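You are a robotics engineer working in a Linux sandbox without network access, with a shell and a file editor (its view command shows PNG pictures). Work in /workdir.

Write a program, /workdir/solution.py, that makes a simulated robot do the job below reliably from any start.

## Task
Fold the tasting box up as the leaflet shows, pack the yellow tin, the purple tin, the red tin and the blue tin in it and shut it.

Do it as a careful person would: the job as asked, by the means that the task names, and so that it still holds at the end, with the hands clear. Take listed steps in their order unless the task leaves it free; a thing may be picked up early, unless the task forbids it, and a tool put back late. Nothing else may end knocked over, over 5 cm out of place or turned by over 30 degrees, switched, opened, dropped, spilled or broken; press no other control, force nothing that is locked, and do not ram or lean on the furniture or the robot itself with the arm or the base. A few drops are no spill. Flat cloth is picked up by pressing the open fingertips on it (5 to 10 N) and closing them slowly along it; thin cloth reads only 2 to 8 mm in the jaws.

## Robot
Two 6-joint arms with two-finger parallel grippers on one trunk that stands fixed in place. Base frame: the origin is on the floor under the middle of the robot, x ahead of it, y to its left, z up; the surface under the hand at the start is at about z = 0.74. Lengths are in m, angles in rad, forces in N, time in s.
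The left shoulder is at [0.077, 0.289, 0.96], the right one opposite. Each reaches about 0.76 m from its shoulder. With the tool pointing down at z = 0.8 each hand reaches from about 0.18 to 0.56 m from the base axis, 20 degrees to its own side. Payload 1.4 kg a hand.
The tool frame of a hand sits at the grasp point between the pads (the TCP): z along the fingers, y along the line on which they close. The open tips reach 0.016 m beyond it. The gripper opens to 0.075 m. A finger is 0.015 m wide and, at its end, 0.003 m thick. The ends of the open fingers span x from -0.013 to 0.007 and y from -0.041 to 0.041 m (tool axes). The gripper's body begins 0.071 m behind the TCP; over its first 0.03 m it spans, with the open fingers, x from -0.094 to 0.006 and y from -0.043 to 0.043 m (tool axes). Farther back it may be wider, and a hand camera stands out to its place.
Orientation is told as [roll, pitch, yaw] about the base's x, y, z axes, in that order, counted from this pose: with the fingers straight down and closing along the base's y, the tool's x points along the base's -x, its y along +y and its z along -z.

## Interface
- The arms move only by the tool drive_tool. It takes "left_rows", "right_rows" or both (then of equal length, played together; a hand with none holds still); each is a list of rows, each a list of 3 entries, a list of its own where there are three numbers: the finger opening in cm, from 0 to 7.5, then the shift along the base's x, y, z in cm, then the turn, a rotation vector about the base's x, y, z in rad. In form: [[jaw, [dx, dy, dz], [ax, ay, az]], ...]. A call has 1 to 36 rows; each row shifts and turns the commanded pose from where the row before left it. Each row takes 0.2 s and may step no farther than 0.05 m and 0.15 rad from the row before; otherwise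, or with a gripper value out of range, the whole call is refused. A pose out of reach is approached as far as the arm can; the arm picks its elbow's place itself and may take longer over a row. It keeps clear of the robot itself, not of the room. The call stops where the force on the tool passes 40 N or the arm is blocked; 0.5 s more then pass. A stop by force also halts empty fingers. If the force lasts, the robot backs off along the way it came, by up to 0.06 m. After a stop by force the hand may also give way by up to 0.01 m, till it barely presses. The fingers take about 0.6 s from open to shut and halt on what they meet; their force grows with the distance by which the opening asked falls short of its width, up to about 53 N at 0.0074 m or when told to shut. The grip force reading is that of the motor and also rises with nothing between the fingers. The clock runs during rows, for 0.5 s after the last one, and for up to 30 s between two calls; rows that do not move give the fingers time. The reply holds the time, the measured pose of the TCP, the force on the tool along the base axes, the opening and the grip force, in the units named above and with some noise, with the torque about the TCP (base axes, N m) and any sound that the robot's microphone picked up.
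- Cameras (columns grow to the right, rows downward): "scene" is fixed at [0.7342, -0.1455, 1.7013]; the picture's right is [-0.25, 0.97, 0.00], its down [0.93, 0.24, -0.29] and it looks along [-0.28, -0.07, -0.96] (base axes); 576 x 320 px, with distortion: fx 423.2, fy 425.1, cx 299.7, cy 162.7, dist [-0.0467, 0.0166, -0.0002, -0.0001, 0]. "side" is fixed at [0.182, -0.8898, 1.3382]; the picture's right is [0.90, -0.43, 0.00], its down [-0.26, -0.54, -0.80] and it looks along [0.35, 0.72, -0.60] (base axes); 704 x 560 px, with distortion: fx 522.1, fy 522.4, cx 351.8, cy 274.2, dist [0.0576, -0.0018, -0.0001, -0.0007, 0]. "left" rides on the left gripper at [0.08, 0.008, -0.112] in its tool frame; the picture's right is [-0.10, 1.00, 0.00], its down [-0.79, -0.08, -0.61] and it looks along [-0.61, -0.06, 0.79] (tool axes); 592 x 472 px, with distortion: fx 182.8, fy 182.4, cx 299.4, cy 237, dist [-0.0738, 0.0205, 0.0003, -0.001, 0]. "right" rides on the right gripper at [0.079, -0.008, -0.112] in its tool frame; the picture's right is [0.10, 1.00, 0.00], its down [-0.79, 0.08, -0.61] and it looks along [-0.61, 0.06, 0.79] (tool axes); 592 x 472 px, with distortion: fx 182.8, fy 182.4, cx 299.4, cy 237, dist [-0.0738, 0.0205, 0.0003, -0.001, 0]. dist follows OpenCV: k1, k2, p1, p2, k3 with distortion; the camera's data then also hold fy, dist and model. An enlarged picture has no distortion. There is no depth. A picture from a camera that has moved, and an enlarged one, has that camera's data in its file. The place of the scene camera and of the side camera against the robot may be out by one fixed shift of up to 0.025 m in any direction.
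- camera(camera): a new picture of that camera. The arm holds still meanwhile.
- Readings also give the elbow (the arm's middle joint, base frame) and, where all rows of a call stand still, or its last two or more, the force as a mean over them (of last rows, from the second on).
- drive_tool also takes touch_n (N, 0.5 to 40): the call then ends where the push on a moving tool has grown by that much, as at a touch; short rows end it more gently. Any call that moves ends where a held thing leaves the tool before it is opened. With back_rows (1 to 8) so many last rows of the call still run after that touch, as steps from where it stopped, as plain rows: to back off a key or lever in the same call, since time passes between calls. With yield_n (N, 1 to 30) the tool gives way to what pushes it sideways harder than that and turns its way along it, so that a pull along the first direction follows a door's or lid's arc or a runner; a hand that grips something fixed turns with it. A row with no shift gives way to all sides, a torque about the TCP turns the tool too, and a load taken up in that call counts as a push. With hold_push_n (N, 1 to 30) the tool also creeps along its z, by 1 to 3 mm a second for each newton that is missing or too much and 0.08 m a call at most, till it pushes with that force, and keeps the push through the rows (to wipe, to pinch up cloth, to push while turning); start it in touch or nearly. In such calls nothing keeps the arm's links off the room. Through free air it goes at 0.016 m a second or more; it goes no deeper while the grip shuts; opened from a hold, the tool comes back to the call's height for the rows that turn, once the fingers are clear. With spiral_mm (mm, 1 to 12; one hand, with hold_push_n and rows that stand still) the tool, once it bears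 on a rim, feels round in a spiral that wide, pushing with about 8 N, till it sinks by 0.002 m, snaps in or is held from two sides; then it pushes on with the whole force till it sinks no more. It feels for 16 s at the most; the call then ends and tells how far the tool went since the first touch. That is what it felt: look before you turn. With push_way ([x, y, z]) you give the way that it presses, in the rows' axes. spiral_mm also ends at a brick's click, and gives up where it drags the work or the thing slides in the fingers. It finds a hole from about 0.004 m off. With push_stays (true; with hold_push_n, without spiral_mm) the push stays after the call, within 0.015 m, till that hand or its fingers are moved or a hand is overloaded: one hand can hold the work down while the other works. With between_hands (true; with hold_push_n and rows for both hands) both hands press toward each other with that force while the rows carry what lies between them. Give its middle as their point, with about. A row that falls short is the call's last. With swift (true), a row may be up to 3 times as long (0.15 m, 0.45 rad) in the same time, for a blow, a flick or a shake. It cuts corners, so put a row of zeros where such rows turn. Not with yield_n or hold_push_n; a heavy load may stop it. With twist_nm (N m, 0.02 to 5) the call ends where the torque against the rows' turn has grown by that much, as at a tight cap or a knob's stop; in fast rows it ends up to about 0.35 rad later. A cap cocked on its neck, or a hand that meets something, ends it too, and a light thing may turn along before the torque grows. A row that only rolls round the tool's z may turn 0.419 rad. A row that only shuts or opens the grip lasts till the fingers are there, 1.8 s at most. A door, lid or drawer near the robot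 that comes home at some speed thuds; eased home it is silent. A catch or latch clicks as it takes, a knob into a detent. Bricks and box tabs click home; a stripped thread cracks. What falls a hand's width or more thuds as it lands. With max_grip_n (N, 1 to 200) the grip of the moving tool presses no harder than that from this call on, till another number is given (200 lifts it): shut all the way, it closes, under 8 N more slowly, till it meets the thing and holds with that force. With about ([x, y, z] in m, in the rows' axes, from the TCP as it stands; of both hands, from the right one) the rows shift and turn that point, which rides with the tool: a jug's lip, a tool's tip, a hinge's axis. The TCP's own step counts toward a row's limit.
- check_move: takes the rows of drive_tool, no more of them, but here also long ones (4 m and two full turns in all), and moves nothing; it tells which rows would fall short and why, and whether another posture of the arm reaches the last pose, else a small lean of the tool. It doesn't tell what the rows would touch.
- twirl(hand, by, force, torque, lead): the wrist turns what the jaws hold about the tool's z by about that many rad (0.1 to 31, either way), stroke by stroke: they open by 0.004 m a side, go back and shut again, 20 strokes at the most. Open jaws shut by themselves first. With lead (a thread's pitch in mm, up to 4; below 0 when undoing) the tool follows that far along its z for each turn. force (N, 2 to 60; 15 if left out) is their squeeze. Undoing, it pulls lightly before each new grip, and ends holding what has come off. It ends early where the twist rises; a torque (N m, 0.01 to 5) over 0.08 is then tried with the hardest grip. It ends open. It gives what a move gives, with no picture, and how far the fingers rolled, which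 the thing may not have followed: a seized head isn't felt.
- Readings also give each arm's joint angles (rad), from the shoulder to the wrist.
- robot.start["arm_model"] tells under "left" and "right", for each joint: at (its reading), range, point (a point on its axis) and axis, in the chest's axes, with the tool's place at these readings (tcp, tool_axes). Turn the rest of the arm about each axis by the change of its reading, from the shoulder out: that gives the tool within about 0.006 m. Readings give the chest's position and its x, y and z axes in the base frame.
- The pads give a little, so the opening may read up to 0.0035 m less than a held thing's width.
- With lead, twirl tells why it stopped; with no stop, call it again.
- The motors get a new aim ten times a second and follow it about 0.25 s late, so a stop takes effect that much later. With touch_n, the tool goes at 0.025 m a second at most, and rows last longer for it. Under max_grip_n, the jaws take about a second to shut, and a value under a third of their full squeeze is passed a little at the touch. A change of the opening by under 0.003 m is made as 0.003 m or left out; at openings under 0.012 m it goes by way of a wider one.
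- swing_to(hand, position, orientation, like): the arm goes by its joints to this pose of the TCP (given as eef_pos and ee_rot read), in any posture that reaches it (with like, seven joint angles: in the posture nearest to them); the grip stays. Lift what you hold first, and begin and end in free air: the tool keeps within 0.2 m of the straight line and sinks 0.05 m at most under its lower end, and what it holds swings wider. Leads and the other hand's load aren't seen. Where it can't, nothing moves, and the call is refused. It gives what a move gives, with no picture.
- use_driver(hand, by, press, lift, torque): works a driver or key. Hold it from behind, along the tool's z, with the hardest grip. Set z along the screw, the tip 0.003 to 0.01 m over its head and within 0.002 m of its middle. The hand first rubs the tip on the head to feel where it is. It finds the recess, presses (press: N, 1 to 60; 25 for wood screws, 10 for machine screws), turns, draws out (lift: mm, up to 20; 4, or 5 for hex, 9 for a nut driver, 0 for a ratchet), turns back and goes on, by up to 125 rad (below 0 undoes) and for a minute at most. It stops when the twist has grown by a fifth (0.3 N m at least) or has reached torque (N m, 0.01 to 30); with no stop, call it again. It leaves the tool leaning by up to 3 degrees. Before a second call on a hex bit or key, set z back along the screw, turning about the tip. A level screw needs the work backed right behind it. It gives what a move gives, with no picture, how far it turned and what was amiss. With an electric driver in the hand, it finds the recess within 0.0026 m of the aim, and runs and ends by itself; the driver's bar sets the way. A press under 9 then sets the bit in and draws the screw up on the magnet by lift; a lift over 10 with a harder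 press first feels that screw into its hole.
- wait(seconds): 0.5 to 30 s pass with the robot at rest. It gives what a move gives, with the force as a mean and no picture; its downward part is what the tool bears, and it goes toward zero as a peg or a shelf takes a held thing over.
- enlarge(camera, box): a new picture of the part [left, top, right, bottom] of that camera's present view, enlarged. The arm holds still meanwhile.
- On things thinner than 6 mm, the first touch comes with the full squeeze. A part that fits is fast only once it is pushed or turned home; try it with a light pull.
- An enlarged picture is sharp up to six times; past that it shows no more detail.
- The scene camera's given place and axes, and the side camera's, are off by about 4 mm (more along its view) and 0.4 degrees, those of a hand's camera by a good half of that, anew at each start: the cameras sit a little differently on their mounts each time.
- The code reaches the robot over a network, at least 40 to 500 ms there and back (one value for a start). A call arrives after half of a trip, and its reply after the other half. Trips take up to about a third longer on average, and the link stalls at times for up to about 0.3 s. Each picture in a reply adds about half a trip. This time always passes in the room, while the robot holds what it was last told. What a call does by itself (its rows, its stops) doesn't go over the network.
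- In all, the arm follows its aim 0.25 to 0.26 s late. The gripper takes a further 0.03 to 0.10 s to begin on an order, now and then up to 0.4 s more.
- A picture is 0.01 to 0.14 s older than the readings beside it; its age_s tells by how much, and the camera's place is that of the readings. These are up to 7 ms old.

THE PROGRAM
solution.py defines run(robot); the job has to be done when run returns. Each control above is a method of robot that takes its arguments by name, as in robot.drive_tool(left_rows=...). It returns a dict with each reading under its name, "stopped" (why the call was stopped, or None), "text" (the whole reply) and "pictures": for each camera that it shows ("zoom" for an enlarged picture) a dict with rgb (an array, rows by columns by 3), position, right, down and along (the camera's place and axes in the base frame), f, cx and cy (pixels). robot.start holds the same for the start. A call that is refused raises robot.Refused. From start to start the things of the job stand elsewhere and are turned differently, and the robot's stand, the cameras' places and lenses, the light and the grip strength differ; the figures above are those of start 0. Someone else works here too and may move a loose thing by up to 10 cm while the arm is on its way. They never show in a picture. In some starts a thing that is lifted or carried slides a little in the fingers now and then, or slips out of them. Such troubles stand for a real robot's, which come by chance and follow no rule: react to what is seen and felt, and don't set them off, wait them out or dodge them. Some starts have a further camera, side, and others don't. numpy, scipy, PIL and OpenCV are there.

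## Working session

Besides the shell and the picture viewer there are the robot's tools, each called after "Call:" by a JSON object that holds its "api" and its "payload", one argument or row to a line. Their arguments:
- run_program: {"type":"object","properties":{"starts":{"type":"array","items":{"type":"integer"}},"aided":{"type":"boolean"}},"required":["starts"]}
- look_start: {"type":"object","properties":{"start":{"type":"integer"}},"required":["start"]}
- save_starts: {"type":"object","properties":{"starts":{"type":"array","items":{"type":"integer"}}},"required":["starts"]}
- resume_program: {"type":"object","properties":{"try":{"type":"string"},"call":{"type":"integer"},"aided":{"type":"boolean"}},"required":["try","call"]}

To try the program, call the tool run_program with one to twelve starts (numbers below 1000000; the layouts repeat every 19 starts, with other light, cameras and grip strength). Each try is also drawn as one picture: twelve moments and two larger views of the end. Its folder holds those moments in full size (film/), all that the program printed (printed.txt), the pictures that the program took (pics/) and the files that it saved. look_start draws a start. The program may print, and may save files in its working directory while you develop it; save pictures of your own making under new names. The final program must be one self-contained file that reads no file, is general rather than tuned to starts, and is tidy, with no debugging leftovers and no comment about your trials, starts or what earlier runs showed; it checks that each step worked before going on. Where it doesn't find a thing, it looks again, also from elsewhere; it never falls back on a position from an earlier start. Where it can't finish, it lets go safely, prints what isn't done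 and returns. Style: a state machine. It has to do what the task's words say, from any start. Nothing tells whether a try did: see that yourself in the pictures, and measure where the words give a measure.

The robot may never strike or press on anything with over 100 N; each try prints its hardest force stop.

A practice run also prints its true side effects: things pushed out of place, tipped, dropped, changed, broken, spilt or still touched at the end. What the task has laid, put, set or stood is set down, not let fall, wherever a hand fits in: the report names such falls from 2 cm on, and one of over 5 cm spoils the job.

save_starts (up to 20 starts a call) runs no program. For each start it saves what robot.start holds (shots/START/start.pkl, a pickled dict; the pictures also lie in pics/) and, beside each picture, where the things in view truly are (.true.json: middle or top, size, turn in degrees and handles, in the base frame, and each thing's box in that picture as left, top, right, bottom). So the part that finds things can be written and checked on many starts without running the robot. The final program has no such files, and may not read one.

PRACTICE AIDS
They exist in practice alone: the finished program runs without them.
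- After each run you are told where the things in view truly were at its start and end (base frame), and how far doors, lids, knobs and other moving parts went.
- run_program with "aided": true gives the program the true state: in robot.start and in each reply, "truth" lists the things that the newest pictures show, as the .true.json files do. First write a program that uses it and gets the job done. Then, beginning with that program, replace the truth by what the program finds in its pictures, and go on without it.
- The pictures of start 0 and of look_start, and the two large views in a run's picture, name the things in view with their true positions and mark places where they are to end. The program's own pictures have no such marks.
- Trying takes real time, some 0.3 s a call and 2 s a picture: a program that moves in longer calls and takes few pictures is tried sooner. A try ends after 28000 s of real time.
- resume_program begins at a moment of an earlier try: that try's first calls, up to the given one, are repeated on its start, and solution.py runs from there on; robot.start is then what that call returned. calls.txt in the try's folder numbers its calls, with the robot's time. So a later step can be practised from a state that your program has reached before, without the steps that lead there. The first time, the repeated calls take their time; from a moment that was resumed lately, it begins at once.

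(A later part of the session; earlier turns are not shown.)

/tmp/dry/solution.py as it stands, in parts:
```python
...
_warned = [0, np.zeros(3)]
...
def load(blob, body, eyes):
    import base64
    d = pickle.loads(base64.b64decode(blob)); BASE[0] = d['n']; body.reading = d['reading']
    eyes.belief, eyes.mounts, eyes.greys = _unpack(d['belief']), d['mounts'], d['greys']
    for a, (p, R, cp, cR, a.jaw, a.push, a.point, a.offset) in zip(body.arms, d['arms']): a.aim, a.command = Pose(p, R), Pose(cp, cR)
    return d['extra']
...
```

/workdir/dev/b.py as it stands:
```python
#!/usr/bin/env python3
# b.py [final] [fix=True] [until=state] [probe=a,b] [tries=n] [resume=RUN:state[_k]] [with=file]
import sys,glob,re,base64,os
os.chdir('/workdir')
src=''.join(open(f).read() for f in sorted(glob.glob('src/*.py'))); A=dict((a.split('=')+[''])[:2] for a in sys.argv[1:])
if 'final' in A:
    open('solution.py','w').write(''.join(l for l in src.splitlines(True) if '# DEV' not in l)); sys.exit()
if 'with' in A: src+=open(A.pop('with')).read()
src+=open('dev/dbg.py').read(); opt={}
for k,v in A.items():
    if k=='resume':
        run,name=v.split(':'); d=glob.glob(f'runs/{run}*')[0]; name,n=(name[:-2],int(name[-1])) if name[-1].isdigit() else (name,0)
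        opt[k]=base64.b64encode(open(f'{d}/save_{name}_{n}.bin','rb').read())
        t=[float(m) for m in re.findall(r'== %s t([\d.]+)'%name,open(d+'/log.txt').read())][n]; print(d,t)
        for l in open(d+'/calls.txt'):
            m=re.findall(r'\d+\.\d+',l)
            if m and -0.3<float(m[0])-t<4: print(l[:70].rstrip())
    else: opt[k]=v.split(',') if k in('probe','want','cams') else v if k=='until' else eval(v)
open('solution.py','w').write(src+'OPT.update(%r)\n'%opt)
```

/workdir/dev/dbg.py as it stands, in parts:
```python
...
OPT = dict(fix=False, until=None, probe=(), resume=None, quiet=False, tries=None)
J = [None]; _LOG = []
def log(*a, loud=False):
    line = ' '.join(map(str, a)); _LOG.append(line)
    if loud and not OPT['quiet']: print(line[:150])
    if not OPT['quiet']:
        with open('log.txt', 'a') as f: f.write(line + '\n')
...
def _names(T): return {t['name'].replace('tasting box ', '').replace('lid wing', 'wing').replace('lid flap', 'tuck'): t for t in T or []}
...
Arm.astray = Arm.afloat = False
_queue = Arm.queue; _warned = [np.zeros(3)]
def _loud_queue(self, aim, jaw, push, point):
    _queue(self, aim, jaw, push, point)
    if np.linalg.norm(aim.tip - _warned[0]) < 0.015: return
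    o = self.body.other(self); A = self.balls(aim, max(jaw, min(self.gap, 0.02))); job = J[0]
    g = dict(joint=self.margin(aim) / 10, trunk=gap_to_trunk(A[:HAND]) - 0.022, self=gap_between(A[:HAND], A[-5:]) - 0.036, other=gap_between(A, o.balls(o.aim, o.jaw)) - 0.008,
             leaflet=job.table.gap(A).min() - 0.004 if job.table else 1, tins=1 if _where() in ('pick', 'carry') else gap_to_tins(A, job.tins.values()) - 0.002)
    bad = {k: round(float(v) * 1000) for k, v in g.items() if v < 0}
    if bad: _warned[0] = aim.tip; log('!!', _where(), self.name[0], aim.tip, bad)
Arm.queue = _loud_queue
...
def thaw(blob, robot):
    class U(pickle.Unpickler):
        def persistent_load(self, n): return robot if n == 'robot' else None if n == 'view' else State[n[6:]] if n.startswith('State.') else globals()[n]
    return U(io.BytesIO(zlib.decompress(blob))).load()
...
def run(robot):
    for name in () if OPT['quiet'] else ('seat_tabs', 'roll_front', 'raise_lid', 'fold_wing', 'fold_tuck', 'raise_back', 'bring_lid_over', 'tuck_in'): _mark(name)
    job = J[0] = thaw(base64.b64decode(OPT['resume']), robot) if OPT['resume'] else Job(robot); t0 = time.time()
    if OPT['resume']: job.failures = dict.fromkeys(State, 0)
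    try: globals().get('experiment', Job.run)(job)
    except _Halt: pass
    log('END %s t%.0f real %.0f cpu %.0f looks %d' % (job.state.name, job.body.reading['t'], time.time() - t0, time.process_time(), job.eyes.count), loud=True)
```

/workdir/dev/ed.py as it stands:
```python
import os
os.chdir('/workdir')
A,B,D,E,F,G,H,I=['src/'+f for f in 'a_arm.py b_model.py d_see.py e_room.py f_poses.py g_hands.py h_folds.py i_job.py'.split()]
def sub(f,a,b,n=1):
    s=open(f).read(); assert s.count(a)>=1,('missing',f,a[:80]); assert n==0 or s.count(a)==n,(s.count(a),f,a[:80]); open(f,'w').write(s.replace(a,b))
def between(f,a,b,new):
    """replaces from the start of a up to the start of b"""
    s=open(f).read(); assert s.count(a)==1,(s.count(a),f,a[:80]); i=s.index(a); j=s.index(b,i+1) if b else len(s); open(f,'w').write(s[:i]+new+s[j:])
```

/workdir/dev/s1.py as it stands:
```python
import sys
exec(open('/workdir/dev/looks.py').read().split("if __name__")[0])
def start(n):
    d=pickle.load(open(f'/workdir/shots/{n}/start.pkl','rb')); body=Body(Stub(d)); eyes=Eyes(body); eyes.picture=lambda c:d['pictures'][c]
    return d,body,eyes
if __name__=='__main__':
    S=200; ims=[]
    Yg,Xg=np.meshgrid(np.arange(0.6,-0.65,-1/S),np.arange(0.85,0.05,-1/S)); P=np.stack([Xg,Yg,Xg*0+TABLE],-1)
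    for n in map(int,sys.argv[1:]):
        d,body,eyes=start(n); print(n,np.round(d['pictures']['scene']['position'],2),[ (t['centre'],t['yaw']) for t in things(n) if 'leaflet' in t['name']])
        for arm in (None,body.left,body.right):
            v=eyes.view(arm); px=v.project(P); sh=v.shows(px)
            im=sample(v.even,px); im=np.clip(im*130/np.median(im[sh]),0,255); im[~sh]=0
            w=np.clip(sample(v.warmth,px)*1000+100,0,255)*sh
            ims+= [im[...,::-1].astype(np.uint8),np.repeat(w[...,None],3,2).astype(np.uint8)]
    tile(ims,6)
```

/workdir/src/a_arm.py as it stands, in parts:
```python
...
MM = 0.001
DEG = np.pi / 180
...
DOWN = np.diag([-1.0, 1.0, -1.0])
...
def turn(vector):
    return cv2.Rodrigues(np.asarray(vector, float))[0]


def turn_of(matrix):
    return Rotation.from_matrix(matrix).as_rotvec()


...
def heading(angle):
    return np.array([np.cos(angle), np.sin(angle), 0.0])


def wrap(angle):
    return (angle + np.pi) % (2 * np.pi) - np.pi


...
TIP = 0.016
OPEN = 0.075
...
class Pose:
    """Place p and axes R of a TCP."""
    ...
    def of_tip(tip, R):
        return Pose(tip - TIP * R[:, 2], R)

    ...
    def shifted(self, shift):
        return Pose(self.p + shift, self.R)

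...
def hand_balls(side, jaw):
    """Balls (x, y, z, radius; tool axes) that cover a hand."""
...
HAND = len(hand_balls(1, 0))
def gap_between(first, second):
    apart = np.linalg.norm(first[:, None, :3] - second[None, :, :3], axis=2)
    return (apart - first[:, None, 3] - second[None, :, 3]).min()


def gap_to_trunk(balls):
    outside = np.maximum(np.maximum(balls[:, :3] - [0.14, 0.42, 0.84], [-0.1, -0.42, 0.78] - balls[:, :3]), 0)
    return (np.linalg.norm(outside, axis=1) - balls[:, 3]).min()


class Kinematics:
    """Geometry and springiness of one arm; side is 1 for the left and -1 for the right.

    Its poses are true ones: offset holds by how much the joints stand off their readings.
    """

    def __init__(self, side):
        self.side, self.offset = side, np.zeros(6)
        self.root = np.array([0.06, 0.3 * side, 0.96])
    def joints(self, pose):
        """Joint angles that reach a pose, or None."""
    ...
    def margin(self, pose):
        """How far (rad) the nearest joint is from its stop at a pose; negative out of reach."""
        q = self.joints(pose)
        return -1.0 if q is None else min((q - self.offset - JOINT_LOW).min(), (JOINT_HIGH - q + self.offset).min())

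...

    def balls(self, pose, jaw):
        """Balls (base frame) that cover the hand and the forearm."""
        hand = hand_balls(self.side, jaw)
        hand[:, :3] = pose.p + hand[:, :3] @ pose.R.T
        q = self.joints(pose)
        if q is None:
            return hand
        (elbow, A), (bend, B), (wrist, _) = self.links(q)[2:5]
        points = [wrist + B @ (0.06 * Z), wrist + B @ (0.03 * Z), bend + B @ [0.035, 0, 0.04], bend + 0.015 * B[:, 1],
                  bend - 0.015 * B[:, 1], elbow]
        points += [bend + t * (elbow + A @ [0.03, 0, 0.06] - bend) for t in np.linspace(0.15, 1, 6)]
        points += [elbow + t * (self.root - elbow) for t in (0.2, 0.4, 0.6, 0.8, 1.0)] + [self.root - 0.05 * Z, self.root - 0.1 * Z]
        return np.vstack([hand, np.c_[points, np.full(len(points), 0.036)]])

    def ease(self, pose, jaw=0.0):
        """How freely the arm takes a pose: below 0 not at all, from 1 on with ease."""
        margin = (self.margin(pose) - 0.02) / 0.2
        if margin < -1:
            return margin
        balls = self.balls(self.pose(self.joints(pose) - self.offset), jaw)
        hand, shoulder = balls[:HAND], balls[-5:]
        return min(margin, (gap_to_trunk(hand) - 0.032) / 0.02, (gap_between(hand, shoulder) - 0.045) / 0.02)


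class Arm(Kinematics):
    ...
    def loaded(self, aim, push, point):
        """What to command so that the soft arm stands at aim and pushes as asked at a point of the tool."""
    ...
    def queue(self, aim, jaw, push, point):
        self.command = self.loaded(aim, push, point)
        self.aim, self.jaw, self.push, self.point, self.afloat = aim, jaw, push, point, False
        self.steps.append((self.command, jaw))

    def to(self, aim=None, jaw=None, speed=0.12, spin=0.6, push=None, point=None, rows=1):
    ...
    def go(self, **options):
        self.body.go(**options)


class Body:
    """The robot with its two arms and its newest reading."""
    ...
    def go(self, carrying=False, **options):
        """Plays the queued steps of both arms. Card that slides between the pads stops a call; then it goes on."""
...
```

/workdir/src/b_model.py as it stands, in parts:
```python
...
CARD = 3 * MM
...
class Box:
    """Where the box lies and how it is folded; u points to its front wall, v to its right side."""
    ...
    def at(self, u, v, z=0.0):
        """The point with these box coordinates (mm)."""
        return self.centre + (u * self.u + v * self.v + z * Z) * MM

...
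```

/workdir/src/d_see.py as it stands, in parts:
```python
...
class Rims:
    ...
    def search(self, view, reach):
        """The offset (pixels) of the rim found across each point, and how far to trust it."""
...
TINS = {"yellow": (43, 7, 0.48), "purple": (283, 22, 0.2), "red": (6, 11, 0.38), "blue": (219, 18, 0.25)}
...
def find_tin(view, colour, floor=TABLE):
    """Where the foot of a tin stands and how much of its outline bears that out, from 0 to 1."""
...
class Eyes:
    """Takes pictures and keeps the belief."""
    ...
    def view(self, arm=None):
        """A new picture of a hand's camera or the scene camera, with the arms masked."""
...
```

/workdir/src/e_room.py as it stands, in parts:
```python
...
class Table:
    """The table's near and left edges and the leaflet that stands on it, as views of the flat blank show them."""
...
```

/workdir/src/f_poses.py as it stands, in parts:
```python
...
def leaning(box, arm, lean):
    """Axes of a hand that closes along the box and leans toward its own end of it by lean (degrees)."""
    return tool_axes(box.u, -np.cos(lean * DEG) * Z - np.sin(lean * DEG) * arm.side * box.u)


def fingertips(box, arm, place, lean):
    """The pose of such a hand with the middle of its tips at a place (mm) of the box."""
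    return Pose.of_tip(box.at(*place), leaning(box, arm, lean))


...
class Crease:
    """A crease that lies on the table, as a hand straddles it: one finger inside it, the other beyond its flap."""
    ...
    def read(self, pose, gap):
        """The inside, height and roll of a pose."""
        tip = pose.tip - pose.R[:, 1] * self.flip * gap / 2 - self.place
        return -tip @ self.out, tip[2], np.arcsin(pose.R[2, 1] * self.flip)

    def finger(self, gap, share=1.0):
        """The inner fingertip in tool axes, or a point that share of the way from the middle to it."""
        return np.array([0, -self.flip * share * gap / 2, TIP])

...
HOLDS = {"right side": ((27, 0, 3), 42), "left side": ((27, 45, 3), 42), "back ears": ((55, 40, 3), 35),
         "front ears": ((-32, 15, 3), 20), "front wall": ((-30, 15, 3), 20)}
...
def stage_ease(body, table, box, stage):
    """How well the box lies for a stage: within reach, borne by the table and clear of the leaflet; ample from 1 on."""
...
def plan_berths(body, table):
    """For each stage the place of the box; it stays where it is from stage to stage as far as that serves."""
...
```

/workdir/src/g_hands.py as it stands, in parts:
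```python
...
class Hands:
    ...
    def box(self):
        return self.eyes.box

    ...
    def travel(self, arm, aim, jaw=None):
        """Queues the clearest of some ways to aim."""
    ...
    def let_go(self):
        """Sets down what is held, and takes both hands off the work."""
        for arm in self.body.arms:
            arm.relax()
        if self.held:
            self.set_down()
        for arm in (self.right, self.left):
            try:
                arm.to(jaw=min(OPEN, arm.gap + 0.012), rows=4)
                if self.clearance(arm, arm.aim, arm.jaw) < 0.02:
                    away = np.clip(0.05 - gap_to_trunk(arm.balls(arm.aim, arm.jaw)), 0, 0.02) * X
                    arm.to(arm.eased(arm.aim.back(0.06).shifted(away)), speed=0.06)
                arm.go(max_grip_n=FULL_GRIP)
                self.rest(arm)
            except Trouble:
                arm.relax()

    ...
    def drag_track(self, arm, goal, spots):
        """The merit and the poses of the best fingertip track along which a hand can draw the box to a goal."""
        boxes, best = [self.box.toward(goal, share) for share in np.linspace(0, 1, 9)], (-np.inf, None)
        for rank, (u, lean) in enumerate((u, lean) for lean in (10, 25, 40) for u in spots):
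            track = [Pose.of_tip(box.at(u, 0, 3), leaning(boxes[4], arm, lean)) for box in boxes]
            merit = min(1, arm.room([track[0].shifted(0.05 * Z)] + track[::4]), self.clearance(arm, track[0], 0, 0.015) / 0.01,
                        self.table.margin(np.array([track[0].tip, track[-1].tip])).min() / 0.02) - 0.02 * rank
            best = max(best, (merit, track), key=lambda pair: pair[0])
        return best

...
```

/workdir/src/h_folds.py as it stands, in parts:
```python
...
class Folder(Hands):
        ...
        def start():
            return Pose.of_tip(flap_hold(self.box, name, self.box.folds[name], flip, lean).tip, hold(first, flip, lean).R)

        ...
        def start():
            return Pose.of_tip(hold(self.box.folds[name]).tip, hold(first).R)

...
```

```bash
cd /workdir; cat dev/k1.py dev/k2.py | cut -c1-220; python3 - <<'E'
import pickle
L=pickle.load(open('/workdir/dev/layouts.pkl','rb'))
import numpy as np
for n in range(19):
    l=L[n]; print(n,'near %.2f left %.2f leaf'%(l[0],l[1]),np.round(l[2][:2],3),'%.0f'%np.degrees(np.arctan2(l[3][1],l[3][0])),'box',np.round(l[4],2))
E
```

```text
exec(open('/workdir/dev/s1.py').read().rsplit("if __name__",1)[0])
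for f in ('src/e_room.py','dev/h1.py','dev/h2.py','dev/h5.py'): exec(open('/workdir/'+f).read())
d,body,eyes=start(0); L,R=body.arms
def solo(arm,poses,jaw):
    o=body.other(arm); o.aim=Pose([0.25,0.5*o.side,0.95],DOWN); return arm.room(poses,jaw)
def parts(box):
    out={}
    for n in ('left side','right side'):
        cr=crease_of(box,n); out['lift '+n[0]]=solo(R,[cr.pose(19*MM,CARD,r*DEG,OPEN) for r in (-2,23)],OPEN)
        cr.place=cr.place-0.015*box.u; axes=tool_axes(cr.flip*cr.out,np.sin(25*DEG)*box.u-np.cos(25*DEG)*Z)
        out['over '+n[0]]=solo(R,[Pose.of_tip(cr.place-a*cr.out+b*Z-axes[:,1]*cr.flip*0.0275,axes) for a,b in((-0.06,0),(-0.06,0.05),(0.03,0.015))],0.055)
    out['holdL']=solo(L,[Pose.of_tip(box.at(27,v,3),leaning(box,L,42*DEG)) for v in(0,45)],0)
    cr=crease_of(box,'inner wall')
    out['innerR']=solo(R,[cr.pose(16*MM,CARD,r*DEG,OPEN) for r in (-2,38)],OPEN)
    out['innerL']=max(solo(L,[Crease(cr.place,cr.out,cr.length,f).pose(16*MM,CARD,r*DEG,OPEN) for r in (-2,38)],OPEN) for f in(1,-1))
    out['front']=solo(L,[astride(box,a,t*DEG,g*MM) for a,t,g in(((198,1),36,0),((128,62),55,25),((66,89),55,50),((52,23),0,36),((73,54),0,0))],0.03)
    cr=crease_of(box,'tuck'); out['tuck']=solo(R,[cr.pose(19*MM,CARD,r*DEG,OPEN) for r in (-2,38)],OPEN)
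    out['under']=solo(R,[Pose.of_tip(box.at(u,0,z),leaning(box,R,l*DEG)) for u,z,l in((-342,0,42),(-342,65,40),(-200,150,52))],0)
    for end,arm in(('back',R),('front',L)):
        for hand in('left','right'):
            name=f'{hand} {end} ear'; b=box.folded({hand+' side':86*DEG})
            out['ear'+hand[0]+end[0]]=max(solo(arm,[ear_pose(b,name,a,flip,l*DEG) for a in np.linspace(f*DEG,147*DEG,4)],0.02)-(f+30)*DEG/4 for f in(-15,20) for l in(0,12,24) for flip in(1,-1))
    return out
if __name__=='__main__':
  first=True
  for x in(0.31,0.33,0.35,0.385):
    for y in(-0.15,-0.11,-0.07,-0.03):
        for yaw in(80,90):
            p=parts(Box(x,y,yaw*DEG))
            if first: print(' '*15,' '.join('%6s'%k.replace(' ','') for k in p)); first=False
            print('%.3f %.2f %3d '%(x,y,yaw),' '.join('%6s'%('.' if v>0.6 else '%.1f'%v) for v in p.values()))
import pickle,time,glob
exec(''.join(open(f).read() for f in sorted(glob.glob('/workdir/src/[a-f]*.py'))))
np.set_printoptions(precision=2, suppress=True, linewidth=170)
class Stub:
    def __init__(s,d): s.start=d
body=Body(Stub(pickle.load(open('/workdir/shots/0/start.pkl','rb'))))
LAY=pickle.load(open('/workdir/dev/layouts.pkl','rb'))
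def table_of(n):
    T=Table.__new__(Table); T.near,T.left,T.leaflet,T.behind=LAY[n][:4]; return T
if __name__=='__main__':
  import sys
  for n in map(int,sys.argv[1:]):
    T=table_of(n); t0=time.time(); B=plan_berths(body,T)
    print(n,'%.0fs'%(time.time()-t0),' | '.join('%.3f %.3f %.0f: %.1f'%(b[0],b[1],b[2]/DEG,stage_ease(body,T,Box(*b),s)) for s,b in B.items()))
0 near 0.21 left 0.32 leaf [ 0.615 -0.365] 3 box [ 0.35 -0.21  1.29]
1 near 0.15 left 0.32 leaf [ 0.525 -0.28 ] 3 box [ 0.32 -0.22  1.46]
2 near 0.15 left 0.38 leaf [ 0.52 -0.23] 10 box [ 0.26 -0.11  1.36]
3 near 0.15 left 0.44 leaf [ 0.51 -0.16] 10 box [ 0.31 -0.12 -4.24]
4 near 0.21 left 0.38 leaf [ 0.64  -0.175] 7 box [ 0.39 -0.04 -4.35]
5 near 0.15 left 0.38 leaf [ 0.57 -0.23] 0 box [ 0.29 -0.15 -4.38]
6 near 0.26 left 0.38 leaf [ 0.7  -0.25] -7 box [ 0.49 -0.19  1.47]
7 near 0.25 left 0.48 leaf [ 0.605 -0.115] 4 box [ 0.4  -0.07  1.22]
8 near 0.30 left 0.33 leaf [ 0.74 -0.23] 9 box [ 0.5  -0.22  1.3 ]
9 near 0.15 left 0.28 leaf [ 0.6   -0.375] 0 box [ 0.4  -0.23 -4.57]
10 near 0.21 left 0.28 leaf [ 0.64 -0.37] 0 box [ 0.33 -0.18 -4.66]
11 near 0.21 left 0.49 leaf [ 0.625 -0.08 ] 7 box [ 0.38  0.04 -4.11]
12 near 0.25 left 0.48 leaf [ 0.67 -0.18] -16 box [ 0.38 -0.06  1.18]
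13 near 0.15 left 0.43 leaf [ 0.585 -0.22 ] -4 box [ 0.3  -0.12 -4.66]
14 near 0.15 left 0.38 leaf [ 0.535 -0.31 ] -15 box [ 0.31 -0.06  1.37]
15 near 0.15 left 0.33 leaf [ 0.55  -0.255] -9 box [ 0.32 -0.24  1.4 ]
16 near 0.15 left 0.44 leaf [ 0.55  -0.105] -9 box [ 0.27  0.01 -4.44]
17 near 0.25 left 0.38 leaf [ 0.69  -0.175] -4 box [ 0.49 -0.18  0.92]
18 near 0.15 left 0.44 leaf [ 0.53 -0.11] -6 box [ 0.37 -0.15  1.48]
```

```bash
cd /workdir; cat > dev/x_trunk.py <<'E'

def experiment(job):
    rng = np.random.default_rng(1); out = []; robot = job.body.robot
    for arm in job.body.arms: job.travel(arm, Pose([0.36, 0.33 * arm.side, 0.95], DOWN), OPEN).go()
    while len(out) < 700:
        arm = job.body.arms[rng.integers(2)]; jaw = rng.choice([0, 0.03, 0.055, 0.075])
        lean = rng.uniform(0, 65) * DEG * rng.choice([0.3, 1])
        R = turn(lean * heading(rng.uniform(0, 2 * np.pi))) @ turn(rng.uniform(-2.2, 2.2) * Z) @ DOWN
        pose = Pose([0.4, arm.side * rng.uniform(-0.12, 0.36), rng.uniform(0.72, 0.84)], R)
        while gap_to_trunk(arm.balls(pose, jaw)[:HAND]) > 0.058 and pose.p[0] > 0.1: pose = pose.shifted(-0.002 * X)
        end = pose.shifted(-0.05 * X)
        if pose.p[0] <= 0.1 or min(arm.margin(pose), arm.margin(end)) < 0.06: continue
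        now = arm.sent
        rows = [[jaw * 100, ((pose.p - now.p) * 100).tolist(), turn_of(pose.R @ now.R.T).tolist()]] + [[jaw * 100, [-0.2, 0, 0], [0, 0, 0]]] * 34
        try: r = robot.check_move(**{arm.name + '_rows': rows})
        except robot.Refused as e: log('refused', e); continue
        if len(out) < 3: print(r['text'][:600])
        out.append((arm.side, jaw, pose.p, pose.R, r['text']))
    pickle.dump(out, open('trunk.pkl', 'wb'))
E
python3 dev/b.py with=dev/x_trunk.py; sed -i 's/job.eyes.count), loud/getattr(job.eyes, "count", 0)), loud/' dev/dbg.py;  python3 dev/b.py with=dev/x_trunk.py
```

```text
(no output)
```

Call:
{"api": "run_program", "payload": {
  "starts": [0]
}}

```text
start 0: the program ran to its end; ended at 289 s after 702 calls; force stops 0; side effects: none; picture: runs/065_start0/film.png
truly, at the start (base frame, m): tasting box middle [0.345, -0.209, 0.741], turned 164.0 degrees; tin middle [0.377, 0.12, 0.756], turned 32.0 degrees; tasting box inside top [0.344, -0.211, 0.743], turned 164.0 degrees; tin middle [0.649, 0.095, 0.756], turned -152.0 degrees; tin middle [0.29, 0.169, 0.756], turned -21.0 degrees; tin middle [0.554, -0.001, 0.756], turned -179.0 degrees; tasting box front wall middle [0.375, -0.107, 0.741], turned to -0.0 degrees (shut 90.0, open 0.0); tasting box right front ear middle [0.273, -0.076, 0.741], turned to -0.0 degrees (shut 90.0, open 0.0); tasting box right side middle [0.243, -0.179, 0.741], turned to -0.0 degrees (shut 90.0, open 0.0); tasting box wall top middle [0.383, -0.079, 0.741], turned to -0.0 degrees (shut 90.0, open 0.0); tasting box inner wall middle [0.391, -0.053, 0.741], turned to -0.0 degrees (shut 90.0, open 0.0); tasting box left front ear middle [0.477, -0.136, 0.741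], turned to -0.0 degrees (shut 90.0, open 0.0); tasting box left side middle [0.447, -0.239, 0.741], turned to -0.0 degrees (shut 90.0, open 0.0); tasting box right back ear middle [0.213, -0.281, 0.741], turned to 0.0 degrees (shut 90.0, open 0.0); tasting box back wall middle [0.315, -0.311, 0.741], turned to -0.0 degrees (shut 90.0, open 0.0); tasting box left back ear middle [0.417, -0.341, 0.741], turned to 0.0 degrees (shut 90.0, open 0.0)
truly, at the end (base frame, m): tasting box middle [0.345, -0.209, 0.741], turned 164.0 degrees; tin middle [0.377, 0.12, 0.756], turned 32.0 degrees; tasting box inside top [0.344, -0.211, 0.743], turned 164.0 degrees; tin middle [0.649, 0.095, 0.756], turned -152.0 degrees; tin middle [0.29, 0.169, 0.756], turned -21.0 degrees; tin middle [0.554, -0.001, 0.756], turned -179.0 degrees; tasting box back wall middle [0.315, -0.311, 0.741], turned to -0.0 degrees (shut 90.0, open 0.0); tasting box left back ear middle [0.417, -0.341, 0.741], turned to 0.0 degrees (shut 90.0, open 0.0); tasting box lid middle [0.286, -0.409, 0.741], turned to -0.0 degrees (shut 90.0, open 0.0); tasting box left lid wing middle [0.377, -0.439, 0.741], turned to 0.0 degrees (shut 90.0, open 0.0); tasting box left side middle [0.447, -0.239, 0.741], turned to -0.0 degrees (shut 90.0, open 0.0); tasting box right back ear middle [0.213, -0.281, 0.741], turned to 0.0 degrees (shut 90.0, open 0.0); tasting box right lid wing middle [0.193, -0.384, 0.741], turned to 0.0 degrees (shut 90.0, open 0.0); tasting box right side middle [0.243, -0.179, 0.741], turned to -0.0 degrees (shut 90.0, open 0.0); tasting box lid flap middle [0.258, -0.502, 0.741], turned to 0.0 degrees (shut 90.0, open 0.0); tasting box front wall middle [0.375, -0.107, 0.741], turned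 to -0.0 degrees (shut 90.0, open 0.0)
truly, parts that move: tasting box front wall turns from 90 (shut) to 0 (open) degrees: -0 at the start, -0 to -0 on the way, -0 at the end; tasting box right front ear turns from 90 (shut) to 0 (open) degrees: -0 at the start, -0 to -0 on the way, -0 at the end; tasting box right side turns from 90 (shut) to 0 (open) degrees: -0 at the start, -0 to -0 on the way, -0 at the end; tasting box wall top turns from 90 (shut) to 0 (open) degrees: -0 at the start, -0 to -0 on the way, -0 at the end; tasting box inner wall turns from 90 (shut) to 0 (open) degrees: -0 at the start, -0 to -0 on the way, -0 at the end; tasting box left front ear turns from 90 (shut) to 0 (open) degrees: -0 at the start, -0 to -0 on the way, -0 at the end; tasting box left side turns from 90 (shut) to 0 (open) degrees: -0 at the start, -0 to -0 on the way, -0 at the end; tasting box right back ear turns from 90 (shut) to 0 (open) degrees: 0 at the start, 0 to 0 on the way, 0 at the end
left hand would fall short: row 12, 13, 14, 15, 16, 17, 18, 19, 20, 21, 22, 23, 24, 25, 26, 27, 28, 29, 30, 31, 32, 33, 34, 35 (row 12: the arm would meet the robot's body; short by 0.003 m and 0.0 rad; no clear posture reaches the last pose from here)
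left hand would fall short: row 19, 20, 21, 22, 23, 24, 25, 26, 27, 28, 29, 30, 31, 32, 33, 34, 35 (row 19: the arm would meet the robot's body; short by 0.004 m and 0.0 rad; no clear posture reaches the last pose from here)
every row is in reach
END SURVEY t4 real 281 cpu 15 looks 0
```

```bash
cd /workdir; cat > dev/tr1.py <<'E'
import sys,glob,pickle,re
exec(''.join(open(f).read() for f in sorted(glob.glob('/workdir/src/*.py'))))
np.set_printoptions(precision=3,suppress=True,linewidth=170)
D=pickle.load(open('/workdir/runs/065_start0/trunk.pkl','rb'))
K={1:Kinematics(1),-1:Kinematics(-1)}
rows=[]
import collections
why=collections.Counter()
for side,jaw,p,R,text in D:
    m=re.search(r'\(row (\d+): ([^;]*);',text)
    why[(m[2] if m else None, m and int(m[1])==1)]+=1
    if m and 'body' in m[2] and int(m[1])>1:
        k=int(m[1]); pose=Pose(p-(k-1.5)*0.002*X,R); b=K[side].balls(pose,jaw)
        o=np.maximum(np.maximum(b[:,:3]-[0.14,0.42,0.84],[-0.1,-0.42,0.78]-b[:,:3]),0); g=np.linalg.norm(o,axis=1)-b[:,3]
        rows.append((side,jaw,pose,g[:HAND].argmin(),g[:HAND].min(),g[HAND:-7].min(),gap_between(b[:HAND],b[-5:]),b[g[:HAND].argmin(),:3]))
print(why)
by=collections.defaultdict(list)
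for r in rows: by[r[3]%18 if r[3]<36 else r[3]].append(r[4]*1000)
hb=hand_balls(1,0)
for k in sorted(by): print(k,hb[k]*1000,len(by[k]),np.percentile(by[k],[0,25,50,75,100]).round(0))
E
python3 dev/tr1.py
```

```text
Counter({("the arm would meet the robot's body", False): 618, (None, None): 62, ("the arm would meet the robot's body", True): 20})
0 [ 4.  -1.3 13.   3. ] 85 [10. 22. 25. 31. 54.]
1 [-3.  -1.3 13.   3. ] 7 [21. 22. 26. 32. 43.]
2 [ 3.  -2.5  3.   4. ] 16 [12. 20. 24. 29. 47.]
3 [-13.   -2.5   3.    4. ] 3 [25. 27. 28. 30. 32.]
5 [  2.  -4. -10.   5.] 20 [ 9. 20. 30. 36. 50.]
6 [-24.  -4. -10.   5.] 1 [24. 24. 24. 24. 24.]
8 [  0.  -7. -25.   7.] 24 [21. 26. 28. 37. 49.]
10 [-36.  -7. -25.   7.] 8 [18. 27. 34. 42. 46.]
11 [ -3. -11. -42.  10.] 53 [ 7. 27. 32. 36. 57.]
12 [-27. -11. -42.  10.] 5 [24. 27. 36. 42. 48.]
13 [-50. -10. -42.   9.] 4 [29. 37. 41. 44. 48.]
14 [ -6. -14. -62.  13.] 64 [ 2. 22. 30. 33. 49.]
16 [-58. -14. -62.  13.] 6 [22. 24. 34. 45. 48.]
17 [-85. -13. -66.  11.] 44 [ 5. 23. 28. 34. 52.]
36 [-82. -34. -81.  13.] 12 [16. 27. 37. 40. 44.]
40 [-82.  34. -81.  13.] 24 [20. 29. 36. 40. 53.]
41 [-57. -34. -81.  13.] 1 [47. 47. 47. 47. 47.]
45 [-57.  34. -81.  13.] 1 [20. 20. 20. 20. 20.]
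51 [ -6. -34. -81.  13.] 26 [11. 34. 39. 41. 53.]
55 [ -6.  34. -81.  13.] 26 [13. 37. 40. 43. 54.]
57 [ -44.    0. -135.   30.] 3 [24. 25. 25. 25. 26.]
59 [ -44.    0. -175.   30.] 9 [20. 24. 25. 27. 49.]
65 [  88.    8. -121.   17.] 176 [-3. 20. 21. 23. 52.]
```

```bash
cd /workdir; cat >> dev/tr1.py <<'E'
import matplotlib; matplotlib.use('Agg')
import matplotlib.pyplot as plt
f,ax=plt.subplots(2,2,figsize=(13,8))
for r in rows:
    c='r' if r[3]==65 else 'b' if r[3]<36 and r[3]%18<8 else 'g'
    ax[0,0].plot(r[7][1],r[4]*1000,c+'.'); ax[0,1].plot(r[7][2],r[4]*1000,c+'.'); ax[1,0].plot(r[1]*1000+np.random.rand()*8,r[4]*1000,c+'.'); ax[1,1].plot(r[6]*1000,r[4]*1000,c+'.')
for a,t in zip(ax.flat,['y','z','jaw','shoulder gap']): a.set_title(t)
plt.tight_layout(); plt.savefig('/tmp/tr.png',dpi=75)
E
python3 dev/tr1.py >/dev/null 2>/tmp/err; tail -2 /tmp/err
```

```text
    ^^^^^^^^^^^^^^^^^
ModuleNotFoundError: No module named 'matplotlib'
```

```bash
cd /workdir; sed -i '/^import matplotlib/,$d' dev/tr1.py; cat >> dev/tr1.py <<'E'
if __name__=='__main__':
  im=np.full((640,1200,3),255,np.uint8)
  for r in rows:
    c=(0,0,255) if r[3]==65 else (255,0,0) if r[3]<36 and r[3]%18<8 else (0,160,0)
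    for (ox,oy),t in (((0,0),(r[7][1]+0.45)/0.9),((600,0),(r[7][2]-0.7)/0.3),((0,320),(r[1]+np.random.rand()*0.008)/0.09),((600,320),r[6]/0.3)):
        cv2.circle(im,(int(ox+10+580*t),int(oy+300-r[4]*4800)),2,c,-1)
  for oy in(0,320):
    for g in (0,20,40): cv2.line(im,(0,int(oy+300-g*4.8)),(1200,int(oy+300-g*4.8)),(200,200,200))
  cv2.imwrite('/tmp/tr.png',im)
E
python3 dev/tr1.py >/dev/null
```

```text
(no output)
```

View /tmp/tr.png

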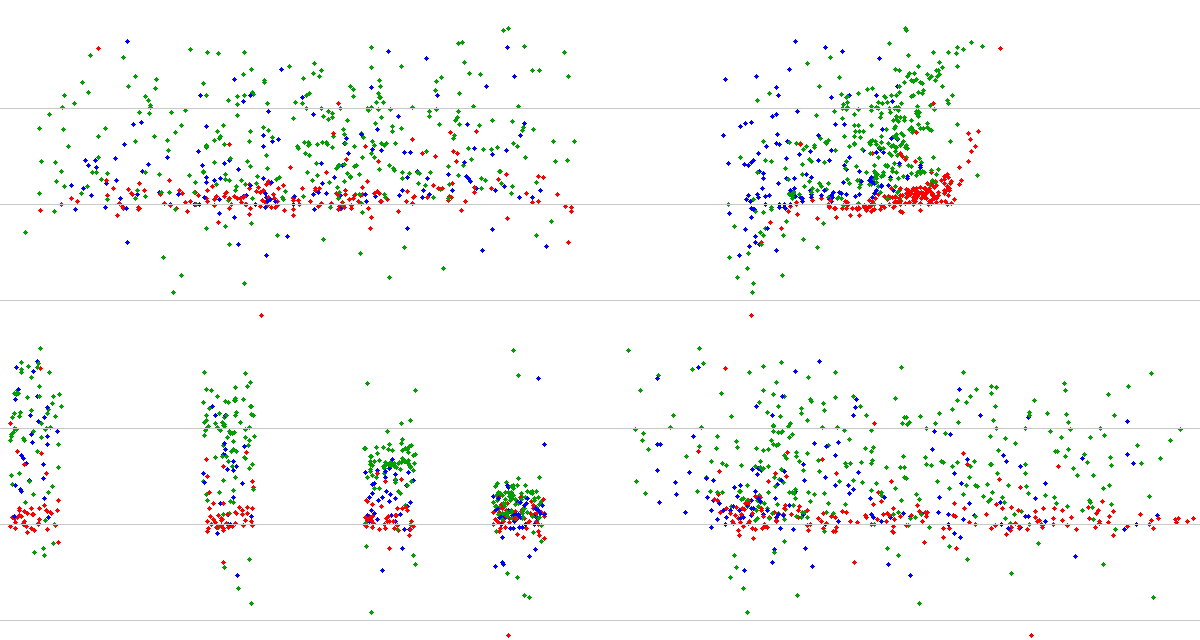

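```bash
cd /workdir; sed -i 's/b=K\[side\].balls(pose,jaw)/b=K[side].balls(pose,OPEN)/' dev/tr1.py; python3 dev/tr1.py; cat > dev/tr2.py <<'E'
__name__='x'
exec(open('/workdir/dev/tr1.py').read().replace('for k in sorted(by): print','for k in (): print'))
B=np.array([K[r[0]].balls(r[2],OPEN)[:HAND] for r in rows if r[6]>0.05])
def gaps(p):
    o=np.maximum(np.maximum(B[...,:3]-[p[0],0.42,p[1]],[-0.1,-0.42,p[2]]-B[...,:3]),0); return (np.linalg.norm(o,axis=2)-B[...,3]).min(1)-p[3]
f=least_squares(gaps,[0.14,0.84,0.78,0.022],loss='soft_l1',f_scale=0.002); print(f.x,np.percentile(f.fun*1000,[0,2,10,50,90,98,100]))
E
python3 dev/tr2.py
```

```text
Counter({("the arm would meet the robot's body", False): 618, (None, None): 62, ("the arm would meet the robot's body", True): 20})
0 [ 4.  -1.3 13.   3. ] 88 [ 9. 20. 21. 23. 36.]
1 [-3.  -1.3 13.   3. ] 6 [ 9. 21. 22. 25. 28.]
2 [ 3.  -2.5  3.   4. ] 17 [12. 18. 22. 23. 25.]
3 [-13.   -2.5   3.    4. ] 3 [22. 22. 22. 24. 25.]
5 [  2.  -4. -10.   5.] 20 [ 4. 21. 24. 25. 50.]
6 [-24.  -4. -10.   5.] 3 [24. 24. 24. 25. 26.]
8 [  0.  -7. -25.   7.] 27 [ 6. 24. 26. 27. 28.]
10 [-36.  -7. -25.   7.] 10 [18. 25. 26. 27. 28.]
11 [ -3. -11. -42.  10.] 60 [13. 25. 27. 28. 56.]
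12 [-27. -11. -42.  10.] 4 [20. 23. 25. 26. 27.]
13 [-50. -10. -42.   9.] 4 [28. 29. 30. 30. 31.]
14 [ -6. -14. -62.  13.] 127 [-8. 21. 23. 24. 44.]
15 [-32. -14. -62.  13.] 1 [11. 11. 11. 11. 11.]
16 [-58. -14. -62.  13.] 10 [21. 23. 26. 27. 33.]
17 [-85. -13. -66.  11.] 73 [ 2. 22. 24. 25. 35.]
40 [-82.  34. -81.  13.] 1 [20. 20. 20. 20. 20.]
55 [ -6.  34. -81.  13.] 1 [21. 21. 21. 21. 21.]
57 [ -44.    0. -135.   30.] 1 [26. 26. 26. 26. 26.]
59 [ -44.    0. -175.   30.] 8 [20. 23. 25. 27. 49.]
65 [  88.    8. -121.   17.] 154 [-3. 20. 21. 22. 26.]
Counter({("the arm would meet the robot's body", False): 618, (None, None): 62, ("the arm would meet the robot's body", True): 20})
[0.155 0.851 0.8   0.007] [-11.377  -5.391  -3.534   0.227   2.809   4.963  27.018]
```

```bash
cd /workdir; python3 - <<'E'
exec(open('/workdir/dev/ed.py').read())
between(A,"def gap_to_trunk(balls):","class Kinematics:",'''def gap_to_trunk(balls):
    """How far these balls are from the room round the beam in front of the robot, which it keeps its hands out of."""
    outside = np.maximum(np.maximum(balls[:, :3] - [0.155, 0.42, 0.851], [-0.1, -0.42, 0.8] - balls[:, :3]), 0)
    return (np.linalg.norm(outside, axis=1) - balls[:, 3]).min() - 0.012


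''')
sub(A,'''    def balls(self, pose, jaw):
        """Balls (base frame) that cover the hand and the forearm."""
        hand = hand_balls(self.side, jaw)
        hand[:, :3] = pose.p + hand[:, :3] @ pose.R.T
        q = self.joints(pose)
''','''    def hand(self, pose, jaw):
        balls = hand_balls(self.side, jaw)
        balls[:, :3] = pose.p + balls[:, :3] @ pose.R.T
        return balls

    def balls(self, pose, jaw):
        """Balls (base frame) that cover the hand and the forearm."""
        hand, q = self.hand(pose, jaw), self.joints(pose)
''')
sub(A,"(gap_to_trunk(hand) - 0.032) / 0.02","(gap_to_trunk(hand) - 0.004) / 0.02")
sub(A,'''        self.command = self.loaded(aim, push, point)
''','''        self.command = self.loaded(aim, push, point)
        while gap_to_trunk(self.hand(self.command, max(jaw, self.gap))) < 0:
            self.command = self.command.shifted(MM * X)
''')
sub(G,"np.clip(0.05 - gap_to_trunk(arm.balls(arm.aim, arm.jaw)), 0, 0.02)","np.clip(0.025 - gap_to_trunk(arm.hand(arm.aim, arm.jaw)), 0, 0.02)")
sub(G,"if self.held:","if self.held is not None:")
sub(G,'''        for rank, (u, lean) in enumerate((u, lean) for lean in (10, 25, 40) for u in spots):
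            track = [Pose.of_tip(box.at(u, 0, 3), leaning(boxes[4], arm, lean)) for box in boxes]
''','''        for rank, (u, v, lean) in enumerate((u, v, lean) for v in (0, -45) for lean in (10, 25, 40) for u in spots):
            track = [Pose.of_tip(box.at(u, v, 3), leaning(boxes[4], arm, lean)) for box in boxes]
''')
sub('dev/dbg.py',"trunk=gap_to_trunk(A[:HAND]) - 0.022,","trunk=0.003 - np.linalg.norm(self.command.p - self.loaded(aim, push, point).p),")
sub('dev/dbg.py',"    if np.linalg.norm(aim.tip - _warned[0]) < 0.015: return\n","    out = np.linalg.norm(self.command.p - self.loaded(aim, push, point).p)\n    if np.linalg.norm(aim.tip - _warned[0]) < 0.015 and out < _warned[1] + 0.003: return\n")
sub('dev/dbg.py',"_warned = [np.zeros(3)]","_warned = [np.zeros(3), 0]")
sub('dev/dbg.py',"if bad: _warned[0] = aim.tip;","if bad: _warned[:] = aim.tip, out;")
E
(python3 dev/dry.py 1 3 16 > /tmp/d1.txt 2>&1 &  python3 dev/dry.py 2 18 14 > /tmp/d2.txt 2>&1; wait); cat /tmp/d1.txt /tmp/d2.txt; grep -h "trunk" /tmp/dry/dry3.txt | cut -c1-100
```

```text
--- 1
{'front wall': [0.355, -0.07, 86.0], 'lid': [0.405, 0.075, 78.0]} 0.80
The box is folded, packed and shut.
END DONE t655 real 31 cpu 32 looks 53
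   carries 6 drags 1
--- 3
{'front wall': [0.345, -0.07, 82.0], 'lid': [0.392, 0.125, 82.0]} 0.48
The box is folded, packed and shut.
!! land<meet_edge r [ 0.245 -0.122  0.74 ] {'trunk': -3}
!! land<hold_down l [ 0.298 -0.091  0.743] {'trunk': -7}
!! seat_tabs r [ 0.326 -0.098  0.743] {'trunk': 0}
!! carry l [0.527 0.117 0.824] {'leaflet': -2}
END DONE t653 real 31 cpu 63 looks 52
   carries 5 drags 3
--- 16
{'front wall': [0.365, -0.085, 86.0], 'lid': [0.392, 0.1, 82.0]} 0.87
The box is folded, packed and shut.
carry y [0.203 0.244] [ 0.396 -0.12 ] m0.1 lean -10 yaw 40 -110
END DONE t653 real 30 cpu 92 looks 51
   carries 5 drags 1
--- 2
{'front wall': [0.325, -0.055, 82.0], 'lid': [0.405, 0.125, 78.0]} 0.73
The box is folded, packed and shut.
!! land<meet_edge r [ 0.245 -0.07   0.74 ] {'trunk': -4}
!! land<hold_down l [ 0.284 -0.022  0.743] {'trunk': -5}
!! travel<fold_ear r [ 0.211 -0.147  0.818] {'trunk': 0}
!! fold_ear r [ 0.212 -0.147  0.803] {'trunk': -5}
!! seat_tabs r [ 0.306 -0.083  0.743] {'trunk': 0}
carry r [0.192 0.298] [0.31  0.313] m-0.0 lean -30 yaw -10 0
END DONE t677 real 36 cpu 36 looks 54
   carries 6 drags 3
--- 18
{'front wall': [0.365, -0.085, 86.0], 'lid': [0.392, 0.1, 82.0]} 0.87
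The box is folded, packed and shut.
END DONE t639 real 29 cpu 65 looks 51
   carries 5 drags 1
--- 14
{'front wall': [0.365, -0.085, 86.0], 'lid': [0.392, 0.1, 82.0]} 0.87
The box is folded, packed and shut.
END DONE t640 real 30 cpu 94 looks 51
   carries 5 drags 1
!! land<meet_edge r [ 0.245 -0.122  0.74 ] {'trunk': -3}
!! land<meet_edge r [ 0.245 -0.122  0.74 ] {'trunk': -10}
!! land<meet_edge r [ 0.245 -0.122  0.74 ] {'trunk': -18}
!! land<hold_down l [ 0.298 -0.091  0.743] {'trunk': -7}
!! land<hold_down l [ 0.298 -0.091  0.743] {'trunk': -15}
!! land<hold_down l [ 0.298 -0.091  0.743] {'trunk': -20}
!! seat_tabs r [ 0.326 -0.098  0.743] {'trunk': 0}
```

```bash
cd /workdir; cat > dev/tr3.py <<'E'
import pickle,time,glob
exec(''.join(open(f).read() for f in sorted(glob.glob('/workdir/src/*.py'))))
class Stub:
    def __init__(s,d): s.start=d
body=Body(Stub(pickle.load(open('/workdir/shots/0/start.pkl','rb')))); L,R=body.arms
def gaps(box,press=24):
    c=Crease(box,'right side'); out=[]
    for inside,roll,gap,share in ((19,-3.3,75,.55),(19,-2.5,69,.7),(18,10,68,1),(17,23,64,1)):
        p=c.pose(inside*MM,CARD,roll*DEG,gap*MM); out.append(gap_to_trunk(R.hand(R.loaded(p,-press*Z,c.finger(gap*MM,share)),gap*MM)))
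    out.append(gap_to_trunk(L.hand(L.loaded(fingertips(box,L,*HOLDS['right side']),-28*Z,TIP*Z),0)))
    return np.array(out)*1000
np.set_printoptions(precision=0,suppress=True)
for x in (.345,.36):
  for y in (-.16,-.12,-.08,-.04):
    print(x,y,*[gaps(Box(x,y,w*DEG)) for w in (86,94,102)], gaps(Box(x,y,94*DEG),16))
LAY=pickle.load(open('/workdir/dev/layouts.pkl','rb'))
def table_of(n):
    T=Table.__new__(Table); T.near,T.left,T.leaflet,T.behind=LAY[n][:4]; return T
for n in (2,3,1):
    T=table_of(n); B=plan_berths(body,T)
    print(n,' | '.join('%.3f %.3f %.0f: %.1f'%(b[0],b[1],b[2]/DEG,stage_ease(body,T,Box(*b),s)) for s,b in B.items()))
E
python3 dev/tr3.py
```

```text
0.345 -0.16 [-15.  -8.  24.  71.  44.] [-22. -16.  18.  64.  26.] [-25. -25.   9.  56.  16.] [-13.  -6.  22.  62.  26.]
0.345 -0.12 [-13.  -7.  24.  69.  41.] [-20. -14.  18.  63.  19.] [-25. -23.   9.  54.   5.] [-12.  -5.  22.  60.  19.]
0.345 -0.08 [-10.  -5.  24.  67.  40.] [-17. -12.  18.  61.  16.] [-23. -23.   9.  52.  -2.] [-11.  -4.  22.  59.  16.]
0.345 -0.04 [-5. -1. 24. 66. 43.] [-12.  -8.  18.  59.  17.] [-18. -19.   9.  51.  -5.] [-10.  -4.  22.  58.  17.]
0.36 -0.16 [-2.  5. 38. 85. 58.] [-9. -3. 32. 79. 37.] [-20. -14.  22.  70.  24.] [ 1.  7. 36. 76. 37.]
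0.36 -0.12 [ 0.  6. 38. 84. 55.] [-7. -1. 32. 77. 32.] [-18. -11.  23.  68.  15.] [ 2.  9. 37. 75. 32.]
0.36 -0.08 [ 3.  9. 38. 82. 55.] [-5.  1. 32. 75. 30.] [-16. -10.  23.  67.  10.] [ 3.  9. 37. 74. 30.]
0.36 -0.04 [ 7. 12. 38. 81. 58.] [-1.  4. 32. 74. 32.] [-13.  -8.  23.  65.   9.] [ 4. 10. 36. 73. 32.]
2 0.345 -0.070 90: 0.3 | 0.325 -0.055 82: 0.9 | 0.325 -0.055 82: 0.8 | 0.325 -0.055 82: 1.3 | 0.325 -0.055 82: 1.3 | 0.405 0.125 78: 0.7
3 0.345 -0.115 94: 0.1 | 0.345 -0.115 94: 0.8 | 0.345 -0.070 82: 1.3 | 0.345 -0.070 82: 1.3 | 0.345 -0.070 82: 1.3 | 0.393 0.125 82: 0.5
1 0.355 -0.070 86: 0.6 | 0.355 -0.070 86: 1.3 | 0.355 -0.070 86: 1.3 | 0.355 -0.070 86: 0.9 | 0.355 -0.070 86: 1.2 | 0.405 0.075 78: 0.8
```

```bash
cd /workdir; python3 - <<'E'
exec(open('/workdir/dev/ed.py').read())
between(A,"    def queue(self, aim, jaw, push, point):","        self.aim, self.jaw, self.push, self.point, self.afloat",'''    def allowed(self, aim, jaw, push, point):
        """The command for an aim, kept off the trunk: by pushing a little ahead as well, or else by standing farther ahead."""
        for ahead in np.linspace(0, 0.22, 12):
            command = self.loaded(aim, push + ahead * np.linalg.norm(push) * X, point)
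            if gap_to_trunk(self.hand(command, jaw)) >= 0:
                return command
        while gap_to_trunk(self.hand(command, jaw)) < 0:
            command = command.shifted(MM * X)
        return command

    def queue(self, aim, jaw, push, point):
        self.command = self.allowed(aim, max(jaw, self.gap), push, point)
''')
E
python3 - <<'E'
import pickle,glob,cv2,numpy as np
ims=[]
for n in (48,49,50,52):
    d=pickle.load(open('/workdir/runs/064_start8/look%03d.pkl'%n,'rb')); im=cv2.imdecode(d['picture']['rgb'],1)[...,::-1]
    ims.append(cv2.resize(im[100:400,150:450],None,fx=1.1,fy=1.1))
cv2.imwrite('/tmp/a.png',np.hstack(ims))
E
```

```text
(no output)
```

View /tmp/a.png

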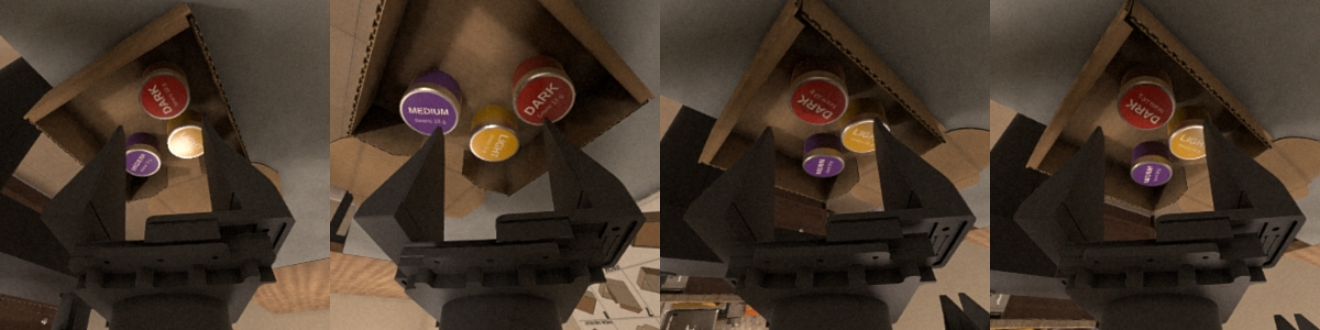

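```bash
cd /workdir; cat > dev/off.py <<'E'
# offline replay of saved looks
import sys,glob,os,pickle,time
exec(''.join(open(f).read() for f in sorted(glob.glob('/workdir/src/*.py')))+open('/workdir/dev/dbg.py').read())
OPT['quiet']=True; Eyes.look=_look; Eyes.spot_tins=_spot
def load(path):
    d=pickle.load(open(path,'rb')); job=J[0]=thaw(d['job'],None); p=dict(d['picture']); p['rgb']=cv2.imdecode(p['rgb'],1)
    job.eyes.picture=lambda cam:p; d['arm']=getattr(job.body,d['cam'],None); d['th']=_names(d['truth']); d['rgb']=p['rgb']
    return job,d
E
cat > dev/tn1.py <<'E'
exec(open('/workdir/dev/off.py').read())
ims=[]
for n in (48,50,52):
    job,d=load('/workdir/runs/064_start8/look%03d.pkl'%n); v=job.eyes.view(d['arm'])
    hsv=cv2.cvtColor(v.even,cv2.COLOR_RGB2HSV); im=np.clip(v.even*1.6,0,255).astype(np.uint8); m=im.copy()
    for c,col in zip(TINS,[(255,255,0),(255,0,255),(255,0,0),(0,0,255)]):
        hue,spread,least=TINS[c]; mask=(np.abs(wrap((hsv[...,0]-hue)*DEG))<spread*DEG)&(hsv[...,1]>least)&(hsv[...,1]*hsv[...,2]>10); m[mask]=col
    print(job.eyes.greys['left'],find_tin(v,'red'))
    ims.append(np.vstack([cv2.resize(x[100:300,170:420],None,fx=1.7,fy=1.7) for x in(im,m)]))
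cv2.imwrite('/tmp/a.png',np.hstack(ims)[...,::-1])
E
python3 dev/tn1.py
```

```text
[111.169 100.347  88.579] (array([ 0.386, -0.088,  0.74 ]), np.float64(0.75))
[107.891  96.739  85.347] (array([ 0.389, -0.084,  0.74 ]), np.float64(0.625))
[119.54  107.437  95.088] (array([ 0.411, -0.057,  0.74 ]), np.float64(0.875))
```

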